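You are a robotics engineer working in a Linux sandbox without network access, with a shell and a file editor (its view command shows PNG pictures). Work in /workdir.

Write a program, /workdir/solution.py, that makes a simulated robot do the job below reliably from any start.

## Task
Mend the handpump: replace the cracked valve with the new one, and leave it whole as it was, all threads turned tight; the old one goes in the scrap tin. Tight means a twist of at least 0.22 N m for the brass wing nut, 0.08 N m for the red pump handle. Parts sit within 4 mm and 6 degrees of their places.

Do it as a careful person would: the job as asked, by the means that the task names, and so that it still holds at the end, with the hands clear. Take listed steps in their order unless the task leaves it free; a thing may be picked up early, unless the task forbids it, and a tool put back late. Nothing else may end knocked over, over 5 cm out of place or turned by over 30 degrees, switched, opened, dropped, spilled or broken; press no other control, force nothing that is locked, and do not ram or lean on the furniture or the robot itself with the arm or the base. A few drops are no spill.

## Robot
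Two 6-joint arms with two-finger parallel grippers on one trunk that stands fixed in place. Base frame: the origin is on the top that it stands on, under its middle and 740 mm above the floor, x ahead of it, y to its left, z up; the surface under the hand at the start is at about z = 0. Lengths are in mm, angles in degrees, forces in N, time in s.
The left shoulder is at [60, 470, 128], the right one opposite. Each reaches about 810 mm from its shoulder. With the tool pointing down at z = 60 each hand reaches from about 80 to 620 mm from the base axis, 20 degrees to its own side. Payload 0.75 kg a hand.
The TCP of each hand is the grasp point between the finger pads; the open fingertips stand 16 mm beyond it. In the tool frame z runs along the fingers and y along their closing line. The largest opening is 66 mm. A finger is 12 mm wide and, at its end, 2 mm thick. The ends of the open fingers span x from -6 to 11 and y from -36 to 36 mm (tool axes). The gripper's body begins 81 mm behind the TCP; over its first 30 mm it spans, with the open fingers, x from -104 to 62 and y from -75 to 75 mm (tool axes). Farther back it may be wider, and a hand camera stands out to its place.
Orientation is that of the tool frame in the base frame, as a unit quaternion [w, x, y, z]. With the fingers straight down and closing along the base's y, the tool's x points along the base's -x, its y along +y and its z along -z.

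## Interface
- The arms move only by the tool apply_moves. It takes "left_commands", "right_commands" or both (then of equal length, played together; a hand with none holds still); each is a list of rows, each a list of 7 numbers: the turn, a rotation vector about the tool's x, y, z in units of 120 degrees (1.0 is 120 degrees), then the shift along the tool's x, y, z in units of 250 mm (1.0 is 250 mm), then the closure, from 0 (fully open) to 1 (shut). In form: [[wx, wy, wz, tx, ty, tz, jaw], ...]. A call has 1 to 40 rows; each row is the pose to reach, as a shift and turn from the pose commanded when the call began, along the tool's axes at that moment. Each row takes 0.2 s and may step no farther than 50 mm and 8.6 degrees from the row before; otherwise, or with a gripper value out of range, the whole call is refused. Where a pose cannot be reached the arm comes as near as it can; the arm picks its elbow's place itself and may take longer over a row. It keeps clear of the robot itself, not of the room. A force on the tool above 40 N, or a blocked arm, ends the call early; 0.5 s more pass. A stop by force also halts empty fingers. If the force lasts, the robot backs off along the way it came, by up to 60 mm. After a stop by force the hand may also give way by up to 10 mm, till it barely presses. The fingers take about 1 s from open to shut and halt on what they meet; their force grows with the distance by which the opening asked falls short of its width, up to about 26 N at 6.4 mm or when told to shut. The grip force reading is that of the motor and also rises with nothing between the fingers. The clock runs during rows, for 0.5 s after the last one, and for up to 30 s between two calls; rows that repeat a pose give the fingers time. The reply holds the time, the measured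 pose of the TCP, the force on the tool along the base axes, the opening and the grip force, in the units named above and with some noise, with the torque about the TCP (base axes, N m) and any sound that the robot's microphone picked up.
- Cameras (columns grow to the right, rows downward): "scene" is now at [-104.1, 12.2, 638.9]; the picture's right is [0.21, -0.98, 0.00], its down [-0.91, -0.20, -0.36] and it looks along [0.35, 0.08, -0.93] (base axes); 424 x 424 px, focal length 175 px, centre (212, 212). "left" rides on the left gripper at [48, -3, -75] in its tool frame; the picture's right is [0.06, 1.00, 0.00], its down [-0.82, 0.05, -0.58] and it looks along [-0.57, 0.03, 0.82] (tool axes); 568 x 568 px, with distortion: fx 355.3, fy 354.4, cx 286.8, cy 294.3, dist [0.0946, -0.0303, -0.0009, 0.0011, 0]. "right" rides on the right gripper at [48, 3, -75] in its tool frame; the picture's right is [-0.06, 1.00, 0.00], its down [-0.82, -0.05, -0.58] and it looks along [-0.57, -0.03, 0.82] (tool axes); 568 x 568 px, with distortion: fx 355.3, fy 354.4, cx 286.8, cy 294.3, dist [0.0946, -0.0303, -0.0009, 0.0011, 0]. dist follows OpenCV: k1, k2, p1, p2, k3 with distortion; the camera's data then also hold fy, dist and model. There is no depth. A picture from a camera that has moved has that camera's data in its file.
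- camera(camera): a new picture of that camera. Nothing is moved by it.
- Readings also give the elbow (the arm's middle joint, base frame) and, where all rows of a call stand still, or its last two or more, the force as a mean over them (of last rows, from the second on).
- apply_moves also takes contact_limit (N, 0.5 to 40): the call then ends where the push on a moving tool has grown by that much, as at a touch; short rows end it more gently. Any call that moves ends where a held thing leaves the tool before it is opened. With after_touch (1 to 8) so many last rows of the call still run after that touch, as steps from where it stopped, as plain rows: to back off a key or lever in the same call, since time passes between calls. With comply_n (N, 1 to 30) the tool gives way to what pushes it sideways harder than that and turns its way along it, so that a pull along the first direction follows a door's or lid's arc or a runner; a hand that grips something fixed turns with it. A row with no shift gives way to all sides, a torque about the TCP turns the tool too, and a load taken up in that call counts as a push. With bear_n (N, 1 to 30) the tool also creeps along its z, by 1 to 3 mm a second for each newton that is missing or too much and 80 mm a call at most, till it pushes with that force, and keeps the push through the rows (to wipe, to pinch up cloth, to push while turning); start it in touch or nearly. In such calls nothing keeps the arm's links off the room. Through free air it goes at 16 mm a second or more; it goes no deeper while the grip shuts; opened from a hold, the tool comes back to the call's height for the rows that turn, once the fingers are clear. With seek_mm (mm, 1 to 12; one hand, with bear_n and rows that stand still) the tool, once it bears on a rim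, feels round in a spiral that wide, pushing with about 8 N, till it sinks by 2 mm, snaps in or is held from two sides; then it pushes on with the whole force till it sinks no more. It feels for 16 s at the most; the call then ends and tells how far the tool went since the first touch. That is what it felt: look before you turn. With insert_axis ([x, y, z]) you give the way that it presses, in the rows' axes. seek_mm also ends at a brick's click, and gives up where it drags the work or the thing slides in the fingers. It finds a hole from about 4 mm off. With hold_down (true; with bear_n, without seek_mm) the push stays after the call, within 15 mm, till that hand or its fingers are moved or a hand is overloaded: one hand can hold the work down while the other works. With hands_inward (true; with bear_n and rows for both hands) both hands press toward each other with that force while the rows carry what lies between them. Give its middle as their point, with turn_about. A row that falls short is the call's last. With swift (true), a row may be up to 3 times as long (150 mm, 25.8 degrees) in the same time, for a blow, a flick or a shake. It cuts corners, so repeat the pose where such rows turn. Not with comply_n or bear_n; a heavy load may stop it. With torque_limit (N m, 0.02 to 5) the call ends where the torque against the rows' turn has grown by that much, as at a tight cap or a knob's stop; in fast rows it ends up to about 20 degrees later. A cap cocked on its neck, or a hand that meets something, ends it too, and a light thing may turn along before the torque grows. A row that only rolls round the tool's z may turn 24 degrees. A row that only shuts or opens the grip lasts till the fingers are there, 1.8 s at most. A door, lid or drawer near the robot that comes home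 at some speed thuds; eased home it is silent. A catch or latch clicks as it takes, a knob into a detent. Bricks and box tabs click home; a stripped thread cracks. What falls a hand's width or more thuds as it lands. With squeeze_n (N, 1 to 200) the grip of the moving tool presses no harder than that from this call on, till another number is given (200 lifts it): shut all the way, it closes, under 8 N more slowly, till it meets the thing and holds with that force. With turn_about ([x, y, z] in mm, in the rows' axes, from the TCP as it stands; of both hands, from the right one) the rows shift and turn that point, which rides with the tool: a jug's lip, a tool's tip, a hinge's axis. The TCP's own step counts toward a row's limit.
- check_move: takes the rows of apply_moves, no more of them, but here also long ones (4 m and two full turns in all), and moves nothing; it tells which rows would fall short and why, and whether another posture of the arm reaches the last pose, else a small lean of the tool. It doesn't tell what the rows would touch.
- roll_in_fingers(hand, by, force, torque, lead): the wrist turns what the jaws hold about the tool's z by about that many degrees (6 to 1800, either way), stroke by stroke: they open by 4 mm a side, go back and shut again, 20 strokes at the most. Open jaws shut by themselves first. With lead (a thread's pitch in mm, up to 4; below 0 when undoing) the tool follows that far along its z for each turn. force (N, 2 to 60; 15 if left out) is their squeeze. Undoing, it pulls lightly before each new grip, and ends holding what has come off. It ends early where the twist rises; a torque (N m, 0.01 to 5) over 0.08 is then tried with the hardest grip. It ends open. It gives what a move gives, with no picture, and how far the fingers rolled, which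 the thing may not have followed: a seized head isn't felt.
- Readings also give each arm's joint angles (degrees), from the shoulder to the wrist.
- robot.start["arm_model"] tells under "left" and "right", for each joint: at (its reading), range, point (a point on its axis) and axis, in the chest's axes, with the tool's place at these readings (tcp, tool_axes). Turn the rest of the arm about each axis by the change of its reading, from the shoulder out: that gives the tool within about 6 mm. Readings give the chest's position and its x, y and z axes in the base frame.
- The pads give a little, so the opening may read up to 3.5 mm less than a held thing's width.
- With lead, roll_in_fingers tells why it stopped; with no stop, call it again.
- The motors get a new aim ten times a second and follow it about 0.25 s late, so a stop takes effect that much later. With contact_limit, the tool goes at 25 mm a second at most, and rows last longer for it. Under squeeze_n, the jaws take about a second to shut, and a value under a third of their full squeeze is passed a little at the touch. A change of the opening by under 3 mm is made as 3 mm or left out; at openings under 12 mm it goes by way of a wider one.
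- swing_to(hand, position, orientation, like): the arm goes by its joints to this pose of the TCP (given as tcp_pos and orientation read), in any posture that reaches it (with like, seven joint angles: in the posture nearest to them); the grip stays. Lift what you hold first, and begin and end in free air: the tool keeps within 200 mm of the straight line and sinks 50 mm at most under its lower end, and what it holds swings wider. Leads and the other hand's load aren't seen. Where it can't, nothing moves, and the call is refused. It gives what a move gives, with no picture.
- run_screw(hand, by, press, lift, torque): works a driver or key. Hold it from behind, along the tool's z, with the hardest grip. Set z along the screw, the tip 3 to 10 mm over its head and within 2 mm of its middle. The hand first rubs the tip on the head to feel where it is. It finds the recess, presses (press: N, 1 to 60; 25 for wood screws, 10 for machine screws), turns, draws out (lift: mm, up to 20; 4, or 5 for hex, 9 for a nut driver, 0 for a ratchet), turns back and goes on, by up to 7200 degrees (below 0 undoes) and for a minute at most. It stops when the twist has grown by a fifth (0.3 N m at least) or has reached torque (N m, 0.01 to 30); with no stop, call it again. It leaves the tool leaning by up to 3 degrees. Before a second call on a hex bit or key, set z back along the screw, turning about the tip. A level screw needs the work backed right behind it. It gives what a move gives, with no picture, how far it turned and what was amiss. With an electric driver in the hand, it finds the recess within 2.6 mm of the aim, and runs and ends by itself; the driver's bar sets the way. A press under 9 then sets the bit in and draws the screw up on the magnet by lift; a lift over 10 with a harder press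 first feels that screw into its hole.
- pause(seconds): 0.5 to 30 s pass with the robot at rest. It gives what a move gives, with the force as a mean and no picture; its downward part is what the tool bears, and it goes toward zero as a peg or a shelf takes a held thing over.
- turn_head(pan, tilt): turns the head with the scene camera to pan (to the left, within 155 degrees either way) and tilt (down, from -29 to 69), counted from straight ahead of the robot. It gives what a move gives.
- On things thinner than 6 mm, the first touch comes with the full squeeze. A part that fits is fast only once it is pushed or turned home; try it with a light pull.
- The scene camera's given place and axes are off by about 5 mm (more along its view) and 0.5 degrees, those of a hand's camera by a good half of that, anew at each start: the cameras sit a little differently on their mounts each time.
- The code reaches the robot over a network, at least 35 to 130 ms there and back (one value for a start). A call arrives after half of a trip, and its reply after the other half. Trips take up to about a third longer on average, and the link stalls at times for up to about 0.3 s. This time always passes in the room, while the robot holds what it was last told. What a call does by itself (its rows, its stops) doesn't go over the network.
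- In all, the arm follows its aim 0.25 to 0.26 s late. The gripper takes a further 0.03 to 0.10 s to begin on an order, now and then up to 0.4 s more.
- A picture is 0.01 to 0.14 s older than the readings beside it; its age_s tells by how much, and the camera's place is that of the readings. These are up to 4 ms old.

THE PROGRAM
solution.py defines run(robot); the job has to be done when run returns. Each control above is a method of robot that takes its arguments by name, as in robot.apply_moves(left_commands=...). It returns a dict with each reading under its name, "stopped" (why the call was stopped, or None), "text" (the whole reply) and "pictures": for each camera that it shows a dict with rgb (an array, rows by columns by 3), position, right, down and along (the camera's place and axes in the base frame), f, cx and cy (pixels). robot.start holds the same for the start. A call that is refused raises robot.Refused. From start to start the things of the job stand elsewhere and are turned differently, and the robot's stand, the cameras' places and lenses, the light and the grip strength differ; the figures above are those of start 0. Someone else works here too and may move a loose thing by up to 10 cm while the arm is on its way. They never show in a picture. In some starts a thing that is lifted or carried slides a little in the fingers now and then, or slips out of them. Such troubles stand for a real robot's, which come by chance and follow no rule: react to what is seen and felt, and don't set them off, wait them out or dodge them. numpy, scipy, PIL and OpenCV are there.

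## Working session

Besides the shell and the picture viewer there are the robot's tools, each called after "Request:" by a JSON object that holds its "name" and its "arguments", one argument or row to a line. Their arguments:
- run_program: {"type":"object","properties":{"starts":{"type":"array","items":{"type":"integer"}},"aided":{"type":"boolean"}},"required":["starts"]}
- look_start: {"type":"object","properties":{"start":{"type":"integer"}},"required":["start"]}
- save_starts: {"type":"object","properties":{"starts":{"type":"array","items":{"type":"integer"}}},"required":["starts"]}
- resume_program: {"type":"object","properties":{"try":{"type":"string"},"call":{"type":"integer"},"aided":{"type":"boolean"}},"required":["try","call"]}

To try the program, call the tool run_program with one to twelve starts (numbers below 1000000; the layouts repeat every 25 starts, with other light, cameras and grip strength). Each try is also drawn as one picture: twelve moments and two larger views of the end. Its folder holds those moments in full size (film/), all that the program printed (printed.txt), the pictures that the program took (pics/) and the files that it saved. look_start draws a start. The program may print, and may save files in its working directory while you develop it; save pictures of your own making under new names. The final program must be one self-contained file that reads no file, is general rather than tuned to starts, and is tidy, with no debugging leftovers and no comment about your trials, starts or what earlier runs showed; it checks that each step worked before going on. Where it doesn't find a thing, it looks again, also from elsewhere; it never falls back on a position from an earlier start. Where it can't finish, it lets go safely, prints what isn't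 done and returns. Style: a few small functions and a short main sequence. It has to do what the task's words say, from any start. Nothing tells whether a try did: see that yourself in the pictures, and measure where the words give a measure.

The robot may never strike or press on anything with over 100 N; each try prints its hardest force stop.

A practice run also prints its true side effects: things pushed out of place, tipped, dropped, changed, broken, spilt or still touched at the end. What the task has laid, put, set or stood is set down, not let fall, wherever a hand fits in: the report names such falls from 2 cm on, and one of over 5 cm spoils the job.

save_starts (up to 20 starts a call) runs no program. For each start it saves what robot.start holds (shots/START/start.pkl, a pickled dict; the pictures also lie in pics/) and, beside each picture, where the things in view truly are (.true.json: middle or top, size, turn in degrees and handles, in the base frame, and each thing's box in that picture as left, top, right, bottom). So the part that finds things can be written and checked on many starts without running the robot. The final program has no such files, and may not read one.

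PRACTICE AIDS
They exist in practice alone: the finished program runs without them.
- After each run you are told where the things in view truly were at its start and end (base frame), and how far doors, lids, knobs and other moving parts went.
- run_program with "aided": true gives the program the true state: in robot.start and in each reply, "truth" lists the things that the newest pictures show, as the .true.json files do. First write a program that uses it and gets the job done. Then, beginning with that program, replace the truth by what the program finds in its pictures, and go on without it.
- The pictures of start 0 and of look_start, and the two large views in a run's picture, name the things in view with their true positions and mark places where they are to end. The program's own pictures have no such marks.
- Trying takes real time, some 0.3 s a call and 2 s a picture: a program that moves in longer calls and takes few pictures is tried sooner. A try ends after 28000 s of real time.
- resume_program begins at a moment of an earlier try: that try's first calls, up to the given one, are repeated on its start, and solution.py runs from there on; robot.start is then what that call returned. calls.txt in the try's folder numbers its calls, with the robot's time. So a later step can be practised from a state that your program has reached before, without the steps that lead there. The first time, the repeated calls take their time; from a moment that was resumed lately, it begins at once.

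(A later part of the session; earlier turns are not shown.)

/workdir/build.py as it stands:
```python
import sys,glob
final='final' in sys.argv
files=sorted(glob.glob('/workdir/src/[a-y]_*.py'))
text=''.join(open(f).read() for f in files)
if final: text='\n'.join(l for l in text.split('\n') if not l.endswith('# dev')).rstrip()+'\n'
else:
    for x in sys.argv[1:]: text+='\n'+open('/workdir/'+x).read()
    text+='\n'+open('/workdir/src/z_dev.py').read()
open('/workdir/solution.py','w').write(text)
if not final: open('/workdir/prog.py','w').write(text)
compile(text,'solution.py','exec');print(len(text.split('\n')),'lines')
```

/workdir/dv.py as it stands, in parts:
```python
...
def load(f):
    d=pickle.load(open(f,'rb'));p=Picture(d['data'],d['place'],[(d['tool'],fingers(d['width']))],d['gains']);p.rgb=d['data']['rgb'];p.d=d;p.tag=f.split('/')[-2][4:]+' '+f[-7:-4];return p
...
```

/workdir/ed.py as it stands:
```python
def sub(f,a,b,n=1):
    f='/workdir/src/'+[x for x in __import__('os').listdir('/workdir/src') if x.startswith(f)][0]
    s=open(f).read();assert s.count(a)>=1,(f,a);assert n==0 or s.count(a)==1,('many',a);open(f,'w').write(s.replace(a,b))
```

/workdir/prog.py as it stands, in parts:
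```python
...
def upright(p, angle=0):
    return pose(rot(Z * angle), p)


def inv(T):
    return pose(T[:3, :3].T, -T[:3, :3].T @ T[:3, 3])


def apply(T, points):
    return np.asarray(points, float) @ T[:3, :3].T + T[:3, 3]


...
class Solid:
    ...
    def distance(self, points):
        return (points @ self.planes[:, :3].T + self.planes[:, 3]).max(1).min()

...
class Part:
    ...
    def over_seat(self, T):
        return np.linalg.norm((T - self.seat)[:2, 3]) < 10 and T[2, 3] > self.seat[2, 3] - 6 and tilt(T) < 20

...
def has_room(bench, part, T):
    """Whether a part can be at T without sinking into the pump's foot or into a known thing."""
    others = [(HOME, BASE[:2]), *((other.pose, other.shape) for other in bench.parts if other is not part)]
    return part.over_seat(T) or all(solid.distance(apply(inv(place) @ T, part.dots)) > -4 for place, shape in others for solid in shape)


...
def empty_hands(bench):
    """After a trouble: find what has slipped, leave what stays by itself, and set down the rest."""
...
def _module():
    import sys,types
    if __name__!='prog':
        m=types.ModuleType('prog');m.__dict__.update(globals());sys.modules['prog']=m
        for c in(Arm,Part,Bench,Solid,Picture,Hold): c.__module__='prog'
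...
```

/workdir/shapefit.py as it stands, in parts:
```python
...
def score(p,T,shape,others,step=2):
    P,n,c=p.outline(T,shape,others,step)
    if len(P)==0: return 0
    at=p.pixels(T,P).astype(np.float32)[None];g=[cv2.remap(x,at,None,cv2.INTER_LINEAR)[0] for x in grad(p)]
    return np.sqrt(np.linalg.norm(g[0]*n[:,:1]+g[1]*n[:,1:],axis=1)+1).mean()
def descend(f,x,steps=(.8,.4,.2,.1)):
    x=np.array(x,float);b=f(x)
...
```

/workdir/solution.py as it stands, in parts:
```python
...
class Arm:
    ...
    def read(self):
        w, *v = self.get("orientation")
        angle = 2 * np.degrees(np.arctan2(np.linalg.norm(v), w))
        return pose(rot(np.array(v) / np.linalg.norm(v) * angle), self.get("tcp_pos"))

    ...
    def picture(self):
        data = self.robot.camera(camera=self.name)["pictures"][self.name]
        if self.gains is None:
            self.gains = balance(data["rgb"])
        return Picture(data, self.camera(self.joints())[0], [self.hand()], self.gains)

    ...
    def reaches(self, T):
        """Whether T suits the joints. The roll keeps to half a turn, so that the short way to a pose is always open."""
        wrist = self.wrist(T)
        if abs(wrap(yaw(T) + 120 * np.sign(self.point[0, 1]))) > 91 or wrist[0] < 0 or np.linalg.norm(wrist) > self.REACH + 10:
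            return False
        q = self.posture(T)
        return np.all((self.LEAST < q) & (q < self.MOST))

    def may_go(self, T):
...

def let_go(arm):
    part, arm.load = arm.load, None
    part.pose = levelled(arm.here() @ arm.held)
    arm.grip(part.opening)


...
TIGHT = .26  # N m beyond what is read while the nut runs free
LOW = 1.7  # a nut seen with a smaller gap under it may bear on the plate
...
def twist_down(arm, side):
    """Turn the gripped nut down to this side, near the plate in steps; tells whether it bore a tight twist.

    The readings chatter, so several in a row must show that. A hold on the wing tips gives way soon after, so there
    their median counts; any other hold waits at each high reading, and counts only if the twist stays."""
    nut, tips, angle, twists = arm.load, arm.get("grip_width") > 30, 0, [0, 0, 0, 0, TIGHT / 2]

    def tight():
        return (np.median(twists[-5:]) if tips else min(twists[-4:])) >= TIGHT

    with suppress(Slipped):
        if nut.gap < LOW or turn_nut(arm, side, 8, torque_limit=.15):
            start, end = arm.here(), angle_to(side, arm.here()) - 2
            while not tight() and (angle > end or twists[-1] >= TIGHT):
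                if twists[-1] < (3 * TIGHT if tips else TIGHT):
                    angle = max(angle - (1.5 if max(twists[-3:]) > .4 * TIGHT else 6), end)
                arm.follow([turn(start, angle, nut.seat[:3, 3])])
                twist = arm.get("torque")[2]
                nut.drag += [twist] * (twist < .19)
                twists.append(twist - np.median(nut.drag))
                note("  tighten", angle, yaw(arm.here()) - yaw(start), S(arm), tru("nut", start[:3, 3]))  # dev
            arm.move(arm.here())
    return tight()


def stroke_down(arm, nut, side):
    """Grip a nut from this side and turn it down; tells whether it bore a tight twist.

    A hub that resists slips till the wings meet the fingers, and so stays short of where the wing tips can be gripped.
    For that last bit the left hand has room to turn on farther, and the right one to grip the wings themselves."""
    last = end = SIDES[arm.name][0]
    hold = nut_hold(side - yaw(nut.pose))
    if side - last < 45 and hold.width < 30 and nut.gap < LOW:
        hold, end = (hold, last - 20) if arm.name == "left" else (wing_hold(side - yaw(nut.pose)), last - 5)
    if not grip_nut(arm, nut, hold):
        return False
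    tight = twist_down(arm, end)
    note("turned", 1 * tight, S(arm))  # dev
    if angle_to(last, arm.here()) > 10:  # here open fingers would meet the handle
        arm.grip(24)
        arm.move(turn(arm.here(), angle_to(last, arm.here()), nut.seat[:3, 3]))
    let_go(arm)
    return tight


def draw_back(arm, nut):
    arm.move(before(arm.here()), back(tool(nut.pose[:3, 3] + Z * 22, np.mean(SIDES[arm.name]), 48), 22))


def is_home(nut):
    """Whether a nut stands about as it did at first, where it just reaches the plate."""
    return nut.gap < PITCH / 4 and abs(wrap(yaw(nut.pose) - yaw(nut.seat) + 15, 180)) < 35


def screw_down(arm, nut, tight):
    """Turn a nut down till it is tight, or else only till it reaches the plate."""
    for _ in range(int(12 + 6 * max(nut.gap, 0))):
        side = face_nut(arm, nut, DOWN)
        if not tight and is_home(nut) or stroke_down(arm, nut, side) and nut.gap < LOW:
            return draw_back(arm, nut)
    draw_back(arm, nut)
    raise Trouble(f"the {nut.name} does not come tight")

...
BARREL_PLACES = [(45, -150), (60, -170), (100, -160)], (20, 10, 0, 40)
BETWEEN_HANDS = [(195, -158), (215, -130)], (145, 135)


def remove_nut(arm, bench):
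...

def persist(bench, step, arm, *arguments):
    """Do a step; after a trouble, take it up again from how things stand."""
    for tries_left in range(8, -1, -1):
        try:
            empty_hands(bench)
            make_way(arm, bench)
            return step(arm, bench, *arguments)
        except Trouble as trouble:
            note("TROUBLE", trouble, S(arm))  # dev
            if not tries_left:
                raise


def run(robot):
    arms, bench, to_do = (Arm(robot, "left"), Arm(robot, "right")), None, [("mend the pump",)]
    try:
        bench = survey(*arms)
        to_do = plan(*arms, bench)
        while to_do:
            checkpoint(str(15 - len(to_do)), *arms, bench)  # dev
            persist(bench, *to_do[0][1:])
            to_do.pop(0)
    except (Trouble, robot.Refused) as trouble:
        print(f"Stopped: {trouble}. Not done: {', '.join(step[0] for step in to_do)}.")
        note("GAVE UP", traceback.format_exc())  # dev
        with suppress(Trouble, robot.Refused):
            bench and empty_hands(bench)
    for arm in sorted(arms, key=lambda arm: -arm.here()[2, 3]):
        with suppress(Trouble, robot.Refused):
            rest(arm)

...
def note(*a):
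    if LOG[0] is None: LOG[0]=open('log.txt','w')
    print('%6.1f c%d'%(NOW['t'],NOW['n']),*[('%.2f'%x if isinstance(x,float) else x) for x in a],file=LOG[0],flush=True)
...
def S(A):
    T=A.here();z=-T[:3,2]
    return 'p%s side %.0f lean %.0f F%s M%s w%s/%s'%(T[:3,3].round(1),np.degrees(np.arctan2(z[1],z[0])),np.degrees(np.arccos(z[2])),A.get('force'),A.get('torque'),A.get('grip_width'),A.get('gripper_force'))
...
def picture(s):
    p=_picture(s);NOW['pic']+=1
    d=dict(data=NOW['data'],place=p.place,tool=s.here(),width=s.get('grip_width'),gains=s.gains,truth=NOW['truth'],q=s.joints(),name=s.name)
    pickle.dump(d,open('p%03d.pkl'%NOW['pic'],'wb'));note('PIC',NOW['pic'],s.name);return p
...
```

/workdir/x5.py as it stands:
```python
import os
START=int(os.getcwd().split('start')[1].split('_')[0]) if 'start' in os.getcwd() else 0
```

```bash
cd /workdir && cat src/a_geometry.py src/c_pictures.py; cat runs/037_start66/printed.txt; ./lg 37 66 "tighten|turned" 150 12 15 | tail -22
```

```text
from contextlib import suppress
from dataclasses import dataclass
from functools import lru_cache

import cv2
import numpy as np
from scipy.spatial import ConvexHull

X, Y, Z = np.eye(3)
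HOME = np.eye(4)


class Trouble(Exception):
    """A step that could not be done."""


class Slipped(Trouble):
    """What a hand held has left it."""


# ---------------------------------------------------------------- geometry (mm, degrees)

def rot(v):
    return cv2.Rodrigues(np.radians(np.asarray(v, float)))[0]


def rotvec(R):
    if np.trace(R) > 2.9999:
        return np.degrees([R[2, 1] - R[1, 2], R[0, 2] - R[2, 0], R[1, 0] - R[0, 1]]) / 2
    return np.degrees(cv2.Rodrigues(np.ascontiguousarray(R))[0].ravel())


def pose(R=np.eye(3), p=(0, 0, 0)):
    T = np.eye(4)
    T[:3, :3], T[:3, 3] = R, p
    return T


def frame(axes, p):
    u, _, v = np.linalg.svd(np.transpose(axes))
    return pose(u @ v, p)


def upright(p, angle=0):
    return pose(rot(Z * angle), p)


def inv(T):
    return pose(T[:3, :3].T, -T[:3, :3].T @ T[:3, 3])


def apply(T, points):
    return np.asarray(points, float) @ T[:3, :3].T + T[:3, 3]


def nudge(x):
    """The pose of a rotation vector and a shift."""
    return pose(rot(x[:3]), x[3:])


def gap(A, B):
    """The nudge that takes pose A to pose B, in A's axes."""
    D = inv(A) @ B
    return np.r_[rotvec(D[:3, :3]), D[:3, 3]]


def carry(T):
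    """The matrix that takes a nudge of frame T into the axes that T is given in."""
    R = T[:3, :3]
    return np.block([[R, 0 * R], [np.radians(np.cross(T[:3, 3], R.T).T), R]])


def shift(T, d):
    return pose(p=d) @ T


def turn(T, angle, centre):
    """T turned about the vertical through centre."""
    R = rot(Z * angle)
    return pose(R, centre - R @ centre) @ T


def heading(angle):
    return rot(Z * angle) @ X


def yaw(T):
    return np.degrees(np.arctan2(-T[0, 1], T[1, 1]))


def tilt(T):
    return np.degrees(np.arccos(np.clip(T[2, 2], -1, 1)))


def wrap(angle, period=360):
    return (angle + period / 2) % period - period / 2


def between(A, B, mm, deg):
    g = gap(A, B)
    n = int(max(1, np.ceil(np.linalg.norm(g[3:]) / mm), np.ceil(np.linalg.norm(g[:3]) / deg)))
    return [A @ nudge(g * i / n) for i in range(1, n + 1)]


def tool(p, side, lean, pad=(0, 0, 0)):
    """Tool pose with its point pad at p, the wrist leaning toward the azimuth side."""
    return pose(rot(Z * side) @ rot(Y * lean) @ np.diag([1., -1, -1]), p) @ pose(p=np.negative(pad))


# ---------------------------------------------------------------- pictures

# Hue, its spread, and the least and most saturation.
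HUES = {"green": (135, 42, .2, 1), "red": (0, 12, .45, 1), "brass": (34, 21, .5, 1), "orange": (24, 13, .5, 1),
        "patina": (120, 35, .13, .45), "wood": (40, 18, .22, .5), "steel": (0, 181, 0, .15)}
NEAR, FAR = (20, 12, 8), (45, 30, 20, 12, 8)  # how many pixels off a fit looks for a colour's edge, step by step


def balance(rgb):
    """Channel gains that give the wooden top, which fills much of this picture, its own colour."""
    hue, purity, value = cv2.split(cv2.cvtColor(rgb.astype(np.float32), cv2.COLOR_RGB2HSV))
    wood = rgb[(hue > 15) & (hue < 75) & (purity > .1) & (purity < .45) & (value > np.median(value))]
    return np.float32([1.12, 1.01, .8] / np.median(wood / wood.mean(1, keepdims=True), 0))


class Picture:
    def __init__(self, data, place, in_front, gains):
        self.place, self.in_front = place, in_front
        self.focus, self.centre = np.array([data["f"], data["fy"]]), np.array([data["cx"], data["cy"]])
        self.dist = np.array(data["dist"], float)
        self.smooth = cv2.GaussianBlur(data["rgb"].astype(np.float32) * gains, (0, 0), .7)
        hue, purity, value = cv2.split(cv2.cvtColor(self.smooth + 3, cv2.COLOR_RGB2HSV))
        masks = {name: (np.abs(wrap(hue - h)) < spread) & (least <= purity) & (purity <= most)
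                 for name, (h, spread, least, most) in HUES.items()}
        for name in ("steel", "wood"):
            masks[name] &= value > .35 * np.median(value)
        self.masks = {name: cv2.GaussianBlur(np.float32(mask), (0, 0), 1.5) for name, mask in masks.items()}

    def pixels(self, T, points):
        """Where the points of a thing at pose T show."""
        p = apply(inv(self.place) @ T, points)
        x, y = np.moveaxis(p[..., :2] / np.maximum(p[..., 2:], 1), -1, 0)
        k1, k2, p1, p2, k3 = self.dist
        r = np.minimum(x * x + y * y, 1.8)
        g = 1 + r * (k1 + r * (k2 + r * k3))
        return np.stack([x * g + 2 * p1 * x * y + p2 * (r + 2 * x * x),
                         y * g + 2 * p2 * x * y + p1 * (r + 2 * y * y)], -1) * self.focus + self.centre

    def blobs(self, colour, height, least, most):
        """Where patches of a colour lie if they are at this height; least and most bound their area in mm²."""
        _, _, stats, middles = cv2.connectedComponentsWithStats(np.uint8(self.masks[colour] > .5))
        K = np.array([[self.focus[0], 0, self.centre[0]], [0, self.focus[1], self.centre[1]], [0, 0, 1]])
        rays = np.c_[cv2.undistortPoints(middles[:, None], K, self.dist)[:, 0], np.ones(len(middles))] @ self.place[:3, :3].T
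        depth = (height - self.place[2, 3]) / rays[:, 2]
        area = stats[:, 4] * (depth / self.focus[0]) ** 2
        return [self.place[:3, 3] + rays[i] * depth[i] for i in np.argsort(-area)
                if i and 0 < depth[i] < 800 and least < area[i] < most]

    def has(self, colour, T, points):
        return cv2.remap(self.masks[colour], np.float32([self.pixels(T, points)]), None, cv2.INTER_LINEAR)[0]

    def cover(self, T, shape):
        """How many more pixels of a shape at pose T have its own colours than not."""
        lead = 0
        for colour in {solid.colour for solid in shape} - {""}:
            inside = np.zeros(self.masks[colour].shape, np.uint8)
            for solid in shape:
                if solid.colour == colour:
                    cv2.fillConvexPoly(inside, cv2.convexHull(np.int32(self.pixels(T, solid.points).clip(-999, 1999).round())), 1)
            lead += cv2.countNonZero(inside) * (2 * cv2.mean(self.masks[colour], inside)[0] - 1)
        return lead

    def shows(self, T, points, others=()):
        """Which points lie in the picture with none of the (pose, shape) others before them."""
        at = self.pixels(T, points)
        seen = ((at > 4) & (at < len(self.smooth) - 5)).all(1)
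        for place, shape in [*self.in_front, *others]:
            eye, there = apply(inv(place), self.place[:3, 3]), apply(inv(place) @ T, points)
            for solid in shape:
                seen[seen] = ~solid.hides(eye, there[seen])
        return seen

    def outline(self, T, shape, others, step=4):
        """Points on a shape's visible edges, their outward normals in the picture and the colour inside."""
        eye, points, normals, colours = apply(inv(T), self.place[:3, 3]), [], [], []
        for solid in shape:
            front = solid.faces @ np.r_[eye, 1] > 0
            rim = front[:, 0] != front[:, 1]
            use = rim | front[:, 0] & solid.sharp
            ends, at = solid.ends[use], self.pixels(T, solid.ends[use])
            length = np.cumsum(np.r_[0, np.linalg.norm(at[:, 1] - at[:, 0], axis=1).clip(1e-3, 600)])
            i, part = np.divmod(np.interp(np.arange(step / 2, length[-1], step), length, range(len(length))), 1)
            i = i.astype(int)
            along = ends[i, 1] - ends[i, 0]
            p = ends[i, 0] + along * part[:, None]
            normal = (self.pixels(T, p + along * .01) - self.pixels(T, p))[:, ::-1] * [1, -1]
            outward = (normal * (self.pixels(T, p) - self.pixels(T, solid.points.mean(0)))).sum(1)
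            points.append(p)
            normals.append(normal * (np.sign(outward) / (np.linalg.norm(normal, axis=1) + 1e-12))[:, None])
            colours.append(np.where(rim[use][i], solid.colour, ""))
        points, normals, colours = map(np.concatenate, (points, normals, colours))
        seen = self.shows(T, points, [(T, shape), *others])
        return points[seen], normals[seen], colours[seen]

    def edges(self, at, normals, reach, colours=None):
        """How far along each normal the picture has an edge (given colours: where that colour ends)."""
        steps = np.arange(-reach - 1, reach + 1.1, .5 if colours is None else 1)
        line = at[:, None] + normals[:, None] * steps[:, None]

        def sample(image, rows):
            return sum(cv2.remap(image, np.float32(line + k * normals[:, None, ::-1] * [1, -1])[rows], None,
                                 cv2.INTER_LINEAR, borderMode=cv2.BORDER_REPLICATE) for k in (-1.5, 0, 1.5)) / 3

        if colours is None:
            profile = sample(self.smooth, slice(None))
            slope = np.linalg.norm(profile[:, 2:] - profile[:, :-2], axis=2)
        else:
            slope = np.zeros((len(at), len(steps) - 2))
            for colour in set(colours) - {""}:
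                profile = sample(self.masks[colour], colours == colour)
                slope[colours == colour] = 25 * (profile[:, :-2] - profile[:, 2:]).clip(0)
        before, middle, after, steps = slope[:, :-2], slope[:, 1:-1], slope[:, 2:], steps[2:-2]
        peak = middle * (middle >= after) * (middle > before)
        best = np.arange(len(at)), np.argmax(np.sqrt(peak) * np.exp(-.75 * (steps / reach) ** 2), 1)
        fine = (before - after)[best] / np.minimum((before + after - 2 * middle)[best], -1e-6) / 2
        return np.where(peak[best] > 4, steps[best[1]] + fine * (steps[1] - steps[0]), np.nan)

    def fit(self, T, shape, doubt, others=(), rough=()):
        """Lay a shape on its edges, starting at pose T, which may be off by doubt (a nudge or its covariance).

        Gives the pose, the share of the shape's edges that were found, and the covariance that they alone leave."""
        start, prior = T, np.linalg.inv(doubt if np.ndim(doubt) == 2 else np.diag(np.square(doubt)))
        for i, reach in enumerate([*rough, 6, 4, 3, 2, 2]):
            points, normals, colours = self.outline(T, shape, others)
            if len(points) < 10:
                return start, 0, None
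            at, step = self.pixels(T, points), np.zeros(6)
            miss = np.nan_to_num(self.edges(at, normals, reach, colours if i < len(rough) else None), nan=1e3)
            J = np.stack([((self.pixels(T @ nudge(e), points) - at) * normals).sum(1) * 1e3 for e in np.eye(6) * 1e-3], 1)
            for k in range(6):
                weight = 1 / (1 + ((miss - J @ step) / (reach / min(k + 1, 4))) ** 2) ** 2 / (2 + reach ** 2 / 4)
                firm = J.T @ (J * weight[:, None])
                step = np.linalg.solve(firm + prior, J.T @ (weight * miss) - prior @ gap(start, T))
            T = T @ nudge(step)
        return T, (np.abs(miss - J @ step) < 1).sum() / max(len(miss), 30), np.linalg.inv(firm + 1e-6 * np.eye(6))

    def spot(self, guesses, shape, doubt, others=(), rough=NEAR):
        """The best fit that starts from one of the guesses that lie best on the shape's colours."""
        best = sorted(guesses, key=lambda T: -self.cover(T, shape))[:3] if len(guesses) > 3 else guesses
        return max((self.fit(T, shape, doubt, others, r) for T in best for r in ((), rough)),
                   key=lambda found: found[1], default=(HOME, 0, None))


t 2153.2
2090.9 c1642 tighten -67.50 -67.37 p[6.1 62.9 165.8] side 24 lean 48 F[-2.9, 0.3, -8.2] M[-0.2, 0.1, 0.25] w16.1/33.1 None
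2091.8 c1643 tighten -69.00 -68.06 p[6.1 63. 166. ] side 24 lean 48 F[-3.2, 1.5, -3.3] M[0.08, -0.21, 0.69] w16.1/33.2 None
2092.6 c1644 tighten -69.00 -68.53 p[6.2 63. 165.9] side 23 lean 48 F[-1.7, 1.1, -3.0] M[0.19, -0.13, 0.49] w16.1/33.0 None
2093.4 c1645 tighten -69.00 -68.63 p[6.2 63. 165.9] side 23 lean 48 F[-1.5, 1.1, -3.3] M[0.12, -0.13, 0.43] w16.1/33.4 None
2094.2 c1646 tighten -69.00 -68.74 p[6.1 63. 165.9] side 23 lean 49 F[-1.9, 2.9, -2.8] M[0.04, -0.06, 0.27] w16.1/32.4 None
2095.0 c1647 tighten -70.50 -69.94 p[6.2 62.8 165.9] side 21 lean 49 F[-3.1, 4.1, -4.0] M[0.04, -0.22, 0.74] w16.1/32.6 None
2095.8 c1648 tighten -70.50 -70.32 p[6.2 62.8 165.8] side 21 lean 49 F[-2.3, 0.2, -5.7] M[0.2, -0.06, 0.52] w16.1/33.0 None
2096.6 c1649 tighten -70.50 -70.37 p[6.2 62.8 165.8] side 21 lean 49 F[-1.1, 1.2, -5.2] M[-0.2, 0.16, 0.28] w16.1/33.1 None
2097.4 c1650 tighten -72.00 -71.05 p[6.2 62.7 165.9] side 20 lean 49 F[-3.9, 2.0, -4.5] M[0.02, -0.2, 0.78] w16.1/33.2 None
2098.2 c1651 tighten -72.00 -71.47 p[6.2 62.7 166. ] side 20 lean 49 F[-3.4, 1.0, -5.3] M[0.08, -0.1, 0.51] w16.1/32.8 None
2099.1 c1652 tighten -72.00 -71.63 p[6.3 62.7 165.9] side 20 lean 49 F[-0.7, -0.7, -6.0] M[0.17, -0.01, 0.46] w16.1/32.8 None
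2099.9 c1653 tighten -72.00 -71.72 p[6.2 62.7 165.9] side 20 lean 49 F[-0.4, -0.9, -5.9] M[-0.16, 0.14, 0.31] w16.1/33.2 None
2100.7 c1654 tighten -73.50 -72.87 p[6.2 62.5 165.9] side 19 lean 49 F[-3.4, 0.5, -4.3] M[0.05, -0.21, 0.81] w16.1/33.1 None
2101.5 c1655 tighten -73.50 -73.04 p[6.3 62.5 166. ] side 19 lean 49 F[-2.4, 0.0, -5.2] M[-0.29, 0.08, 0.46] w16.1/33.0 None
2102.3 c1656 tighten -73.50 -73.14 p[6.3 62.5 166. ] side 19 lean 49 F[-1.6, 1.9, -4.4] M[-0.16, 0.07, 0.33] w16.1/32.6 None
2103.1 c1657 tighten -73.50 -73.14 p[6.3 62.5 165.9] side 19 lean 49 F[-1.2, -3.5, -9.4] M[-0.14, 0.12, 0.35] w16.1/33.3 None
2103.9 c1658 turned 1 p[6.3 62.5 165.9] side 19 lean 48 F[-1.1, -1.4, -8.6] M[-0.02, 0.0, 0.28] w16.1/33.3
2124.3 c1673 tighten -1.50 -1.21 p[3.3 -61.9 169.2] side -22 lean 48 F[3.4, 3.6, -0.9] M[0.11, -0.07, 0.31] w38.5/32.9 None
2125.1 c1674 tighten -3.00 -2.62 p[2.8 -61.9 169. ] side -24 lean 48 F[1.8, 4.7, -1.0] M[-0.01, -0.03, 0.48] w38.5/32.7 None
2125.9 c1675 tighten -4.50 -4.16 p[2.9 -61.9 169. ] side -25 lean 48 F[1.6, 4.1, -0.6] M[-0.02, -0.06, 0.37] w38.5/33.3 None
2126.7 c1676 tighten -6.00 -5.67 p[3.1 -62.1 168.9] side -27 lean 48 F[1.5, 3.1, 0.2] M[-0.02, -0.05, 0.36] w38.8/32.6 None
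2127.5 c1677 turned 1 p[3.1 -62. 168.9] side -27 lean 48 F[1.1, 2.6, -1.7] M[0.05, 0.08, 0.2] w38.8/32.9
```

```bash
cd /workdir && head -3 src/a_geometry.py && cat > e3.py <<'EOF'
from ed import sub
sub('h', '''near the plate in steps; tells whether it bore a tight twist.''', '''near the plate in steps, till it is tight; gives the twist that it bore.''')
sub('h', '''    def tight():
        return (np.median(twists[-5:]) if tips else min(twists[-4:])) >= TIGHT
''', '''    def borne():
        return np.median(twists[-5:]) if tips else min(twists[-4:])
''')
sub('h', "while not tight() and (", "while borne() < TIGHT and (")
sub('h', "    return tight()\n", "    return borne()\n")
sub('h', '''"""Grip a nut from this side and turn it down; tells whether it bore a tight twist.''', '''"""Grip a nut from this side and turn it down; gives the twist that it bore.''')
sub('h', '''        return False
    tight = twist_down(arm, end)
    note("turned", 1 * tight, S(arm))  # dev
''', '''        return 0
    twist = twist_down(arm, end)
    note("turned", twist, S(arm))  # dev
''')
sub('h', '''    let_go(arm)
    return tight
''', '''    let_go(arm)
    return twist
''')
sub('h', '''        if not tight and is_home(nut) or stroke_down(arm, nut, side) and nut.gap < LOW:
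            return draw_back(arm, nut)
''', '''        if not tight and is_home(nut):
            return draw_back(arm, nut)
        twist = stroke_down(arm, nut, side)
        if twist >= TIGHT and nut.gap < LOW:
            print(f"The {nut.name} bears a twist of {twist:.2f} N m.")
            return draw_back(arm, nut)
''')
sub('i', '''def persist(bench, step, arm, *arguments):''', '''def persist(bench, name, step, arm, *arguments):''')
sub('i', '''            if not tries_left:
                raise
''', '''            if not tries_left or arm.reply["t"] > PATIENCE:
                raise
            print(f"At {arm.reply['t']:.0f} s {trouble}; trying again to {name}.")
''')
sub('i', "persist(bench, *to_do[0][1:])", "persist(bench, *to_do[0])")
sub('i', '''BETWEEN_HANDS = [(195, -158), (215, -130)], (145, 135)
''', '''BETWEEN_HANDS = [(195, -158), (215, -130)], (145, 135)
PATIENCE = 3000  # seconds after which a step that fails is not taken up again
''')
s=open('src/a_geometry.py').read()
if not s.startswith('"""'):
    open('src/a_geometry.py','w').write('''"""Mend the handpump: take it apart, change its valve and put it together again.

The hand cameras find each part by laying its shape on the edges in a picture. The pump stands fast, so pictures of it
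also tell how far each arm's readings are off. The handle stays tight on its rod: it is lifted out with the piston.
"""
'''+s)
EOF
python3 e3.py && python3 build.py x5.py && V=zzz LIM=-5 ./dr "4" "17" | tail -12; python3 build.py final; python3 -m pyflakes solution.py 2>&1 | head; grep -n "dev\b\|note(\|tru(\|pickle\|open(\|checkpoint\|traceback" solution.py; awk 'length>135' solution.py | wc -l
```

```text
from contextlib import suppress
from dataclasses import dataclass
from functools import lru_cache
1579 lines

The right nut bears a twist of 1.00 N m.
The left nut bears a twist of 1.00 N m.
The right nut bears a twist of 1.00 N m.
4 rows 3577
The right nut bears a twist of 1.00 N m.
The left nut bears a twist of 1.00 N m.
The right nut bears a twist of 1.00 N m.
17 rows 3572
1487 lines
python3.13: No module named pyflakes
3
```

```bash
cd /workdir && cat > chk.py <<'EOF'
import ast,builtins,collections,symtable,re
src=open('solution.py').read();t=ast.parse(src);top=symtable.symtable(src,'s','exec')
G={s.get_name() for s in top.get_symbols() if s.is_assigned() or s.is_imported() or s.is_namespace()}
def walk(tb):
    for s in tb.get_symbols():
        if s.is_global() and s.is_referenced() and s.get_name() not in G and not hasattr(builtins,s.get_name()): print('UNDEF',tb.get_name(),s.get_name())
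    for c in tb.get_children(): walk(c)
walk(top)
words=collections.Counter(re.findall(r'\w+',src))
print('unused',[g for g in G if words[g]<2],[n.name for n in ast.walk(t) if isinstance(n,ast.FunctionDef) and words[n.name]<2])
for f in ast.walk(t):
    if isinstance(f,ast.FunctionDef):
        st={n.id for n in ast.walk(f) if isinstance(n,ast.Name) and isinstance(n.ctx,ast.Store)}|{a.arg for a in f.args.args};ld={n.id for n in ast.walk(f) if isinstance(n,ast.Name) and isinstance(n.ctx,ast.Load)}
        if st-ld-{'_'}: print('unused local',f.name,st-ld-{'_'})
print([l for l in src.split('\n') if len(l)>135])
EOF
python3 chk.py; grep -n "#" solution.py | grep -v "# ------" | cut -c1-170 | sed -E 's/^([0-9]+):.*# /\1 /'; cp -r src bak/src_038; cp solution.py bak/final_038.py; sed -n '/^def empty_hands/,$p' solution.py
```

```text
unused ['run'] ['run']
['    return part.over_seat(T) or all(solid.distance(apply(inv(place) @ T, part.dots)) > -4 for place, shape in others for solid in shape)', 'SPOTS = [(-10, 165), (20, 210), (-40, 220), (80, 120), (45, -150), (100, -160), (140, -40), (195, -158), (215, -130), (200, -380), (300, -250), (270, -380)]', '        grips = [(hand, hold) for hand in bench.arms for hold in part.holds + part.spare if any(suits(hand, hold, T) > 5 for T in goals)]']
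175 Each part has its origin under its middle. The pump's frame has the studs along y and x away from the robot.
183 points inside it
203 Hue, its spread, and the least and most saturation.
206 how many pixels off a fit looks for a colour's edge, step by step
346 the height at which a hand clears the whole pump
353 joint offsets
354 joint flex for each N m
355 the camera on its mount
356 the pump on the top
357 degrees by which a joint trails its command, at first guess
358 degrees that a joint gives way for each N m
359 the limits of the first joint, the elbow and the reach
360 angles that work well
362 the newest readings, of both arms
531 more than sag: a stop has left the command elsewhere than was thought
616 of a nut: how far it stood off the plate when last seen, and at what angle
617 of a nut: the twists read while it ran free
711 Views of the pump: side, lean, distance and the height looked at.
717 High views of the top: the point looked at, side and lean.
937 a next try should not start from a misjudged pose
1099 between which each hand can turn the nut on its side
1100 N m beyond what is read while the nut runs free
1101 a nut seen with a smaller gap under it may bear on the plate
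1265 here open fingers would meet the handle
1296 Where things are put aside, and the sides that the wrist may lean toward there.
1302 seconds after which a step that fails is not taken up again
1429 tightened alone, it would tip the plate
def empty_hands(bench):
    """After a trouble: find what has slipped, leave what stays by itself, and set down the rest."""
    for arm in bench.arms:
        part = arm.load
        if part:
            make_way(arm, bench)
            if arm.has_lost():
                let_go(arm)
                find(arm, bench, part)
            elif stays(arm):
                let_go(arm)
            else:
                put(arm, bench, free_places(bench, part))


def persist(bench, name, step, arm, *arguments):
    """Do a step; after a trouble, take it up again from how things stand."""
    for tries_left in range(8, -1, -1):
        try:
            empty_hands(bench)
            make_way(arm, bench)
            return step(arm, bench, *arguments)
        except Trouble as trouble:
            if not tries_left or arm.reply["t"] > PATIENCE:
                raise
            print(f"At {arm.reply['t']:.0f} s {trouble}; trying again to {name}.")


def run(robot):
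    arms, bench, to_do = (Arm(robot, "left"), Arm(robot, "right")), None, [("mend the pump",)]
    try:
        bench = survey(*arms)
        to_do = plan(*arms, bench)
        while to_do:
            persist(bench, *to_do[0])
            to_do.pop(0)
    except (Trouble, robot.Refused) as trouble:
        print(f"Stopped: {trouble}. Not done: {', '.join(step[0] for step in to_do)}.")
        with suppress(Trouble, robot.Refused):
            bench and empty_hands(bench)
    for arm in sorted(arms, key=lambda arm: -arm.here()[2, 3]):
        with suppress(Trouble, robot.Refused):
            rest(arm)
```

```bash
cd /workdir && cat > e4.py <<'EOF'
from ed import sub
sub('f', '''    return part.over_seat(T) or all(solid.distance(apply(inv(place) @ T, part.dots)) > -4 for place, shape in others for solid in shape)
''', '''    rooms = (solid.distance(apply(inv(place) @ T, part.dots)) for place, shape in others for solid in shape)
    return part.over_seat(T) or min(rooms) > -4
''')
sub('g', "(100, -160), (140, -40), (195, -158), (215, -130), (200, -380),", "(100, -160), (140, -40), (195, -158), (215, -130),\n         (200, -380),")
sub('g', '''for hold in part.holds + part.spare if any(suits''', '''for hold in part.holds + part.spare
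                 if any(suits''')
sub('i', '''            bench and empty_hands(bench)
''', '''            if bench:
                empty_hands(bench)
''')
EOF
python3 e4.py && python3 build.py x5.py && timeout 200 python3 - <<'EOF'
from dv import *
import prog,pickle
prog._module();L,R,b=pickle.load(open('runs/037_start66/ck_7.pk','rb'))
print(has_room(b,b.barrel,upright([45,-150,0],-35)),has_room(b,b.barrel,upright([20,-60,0],-35)))
EOF
python3 build.py final && python3 chk.py && rm -r bak/src_038 && cp -r src bak/src_038 && cp solution.py bak/final_038.py
```

```text
1583 lines
True False
1491 lines
unused ['run'] ['run']
[]
```

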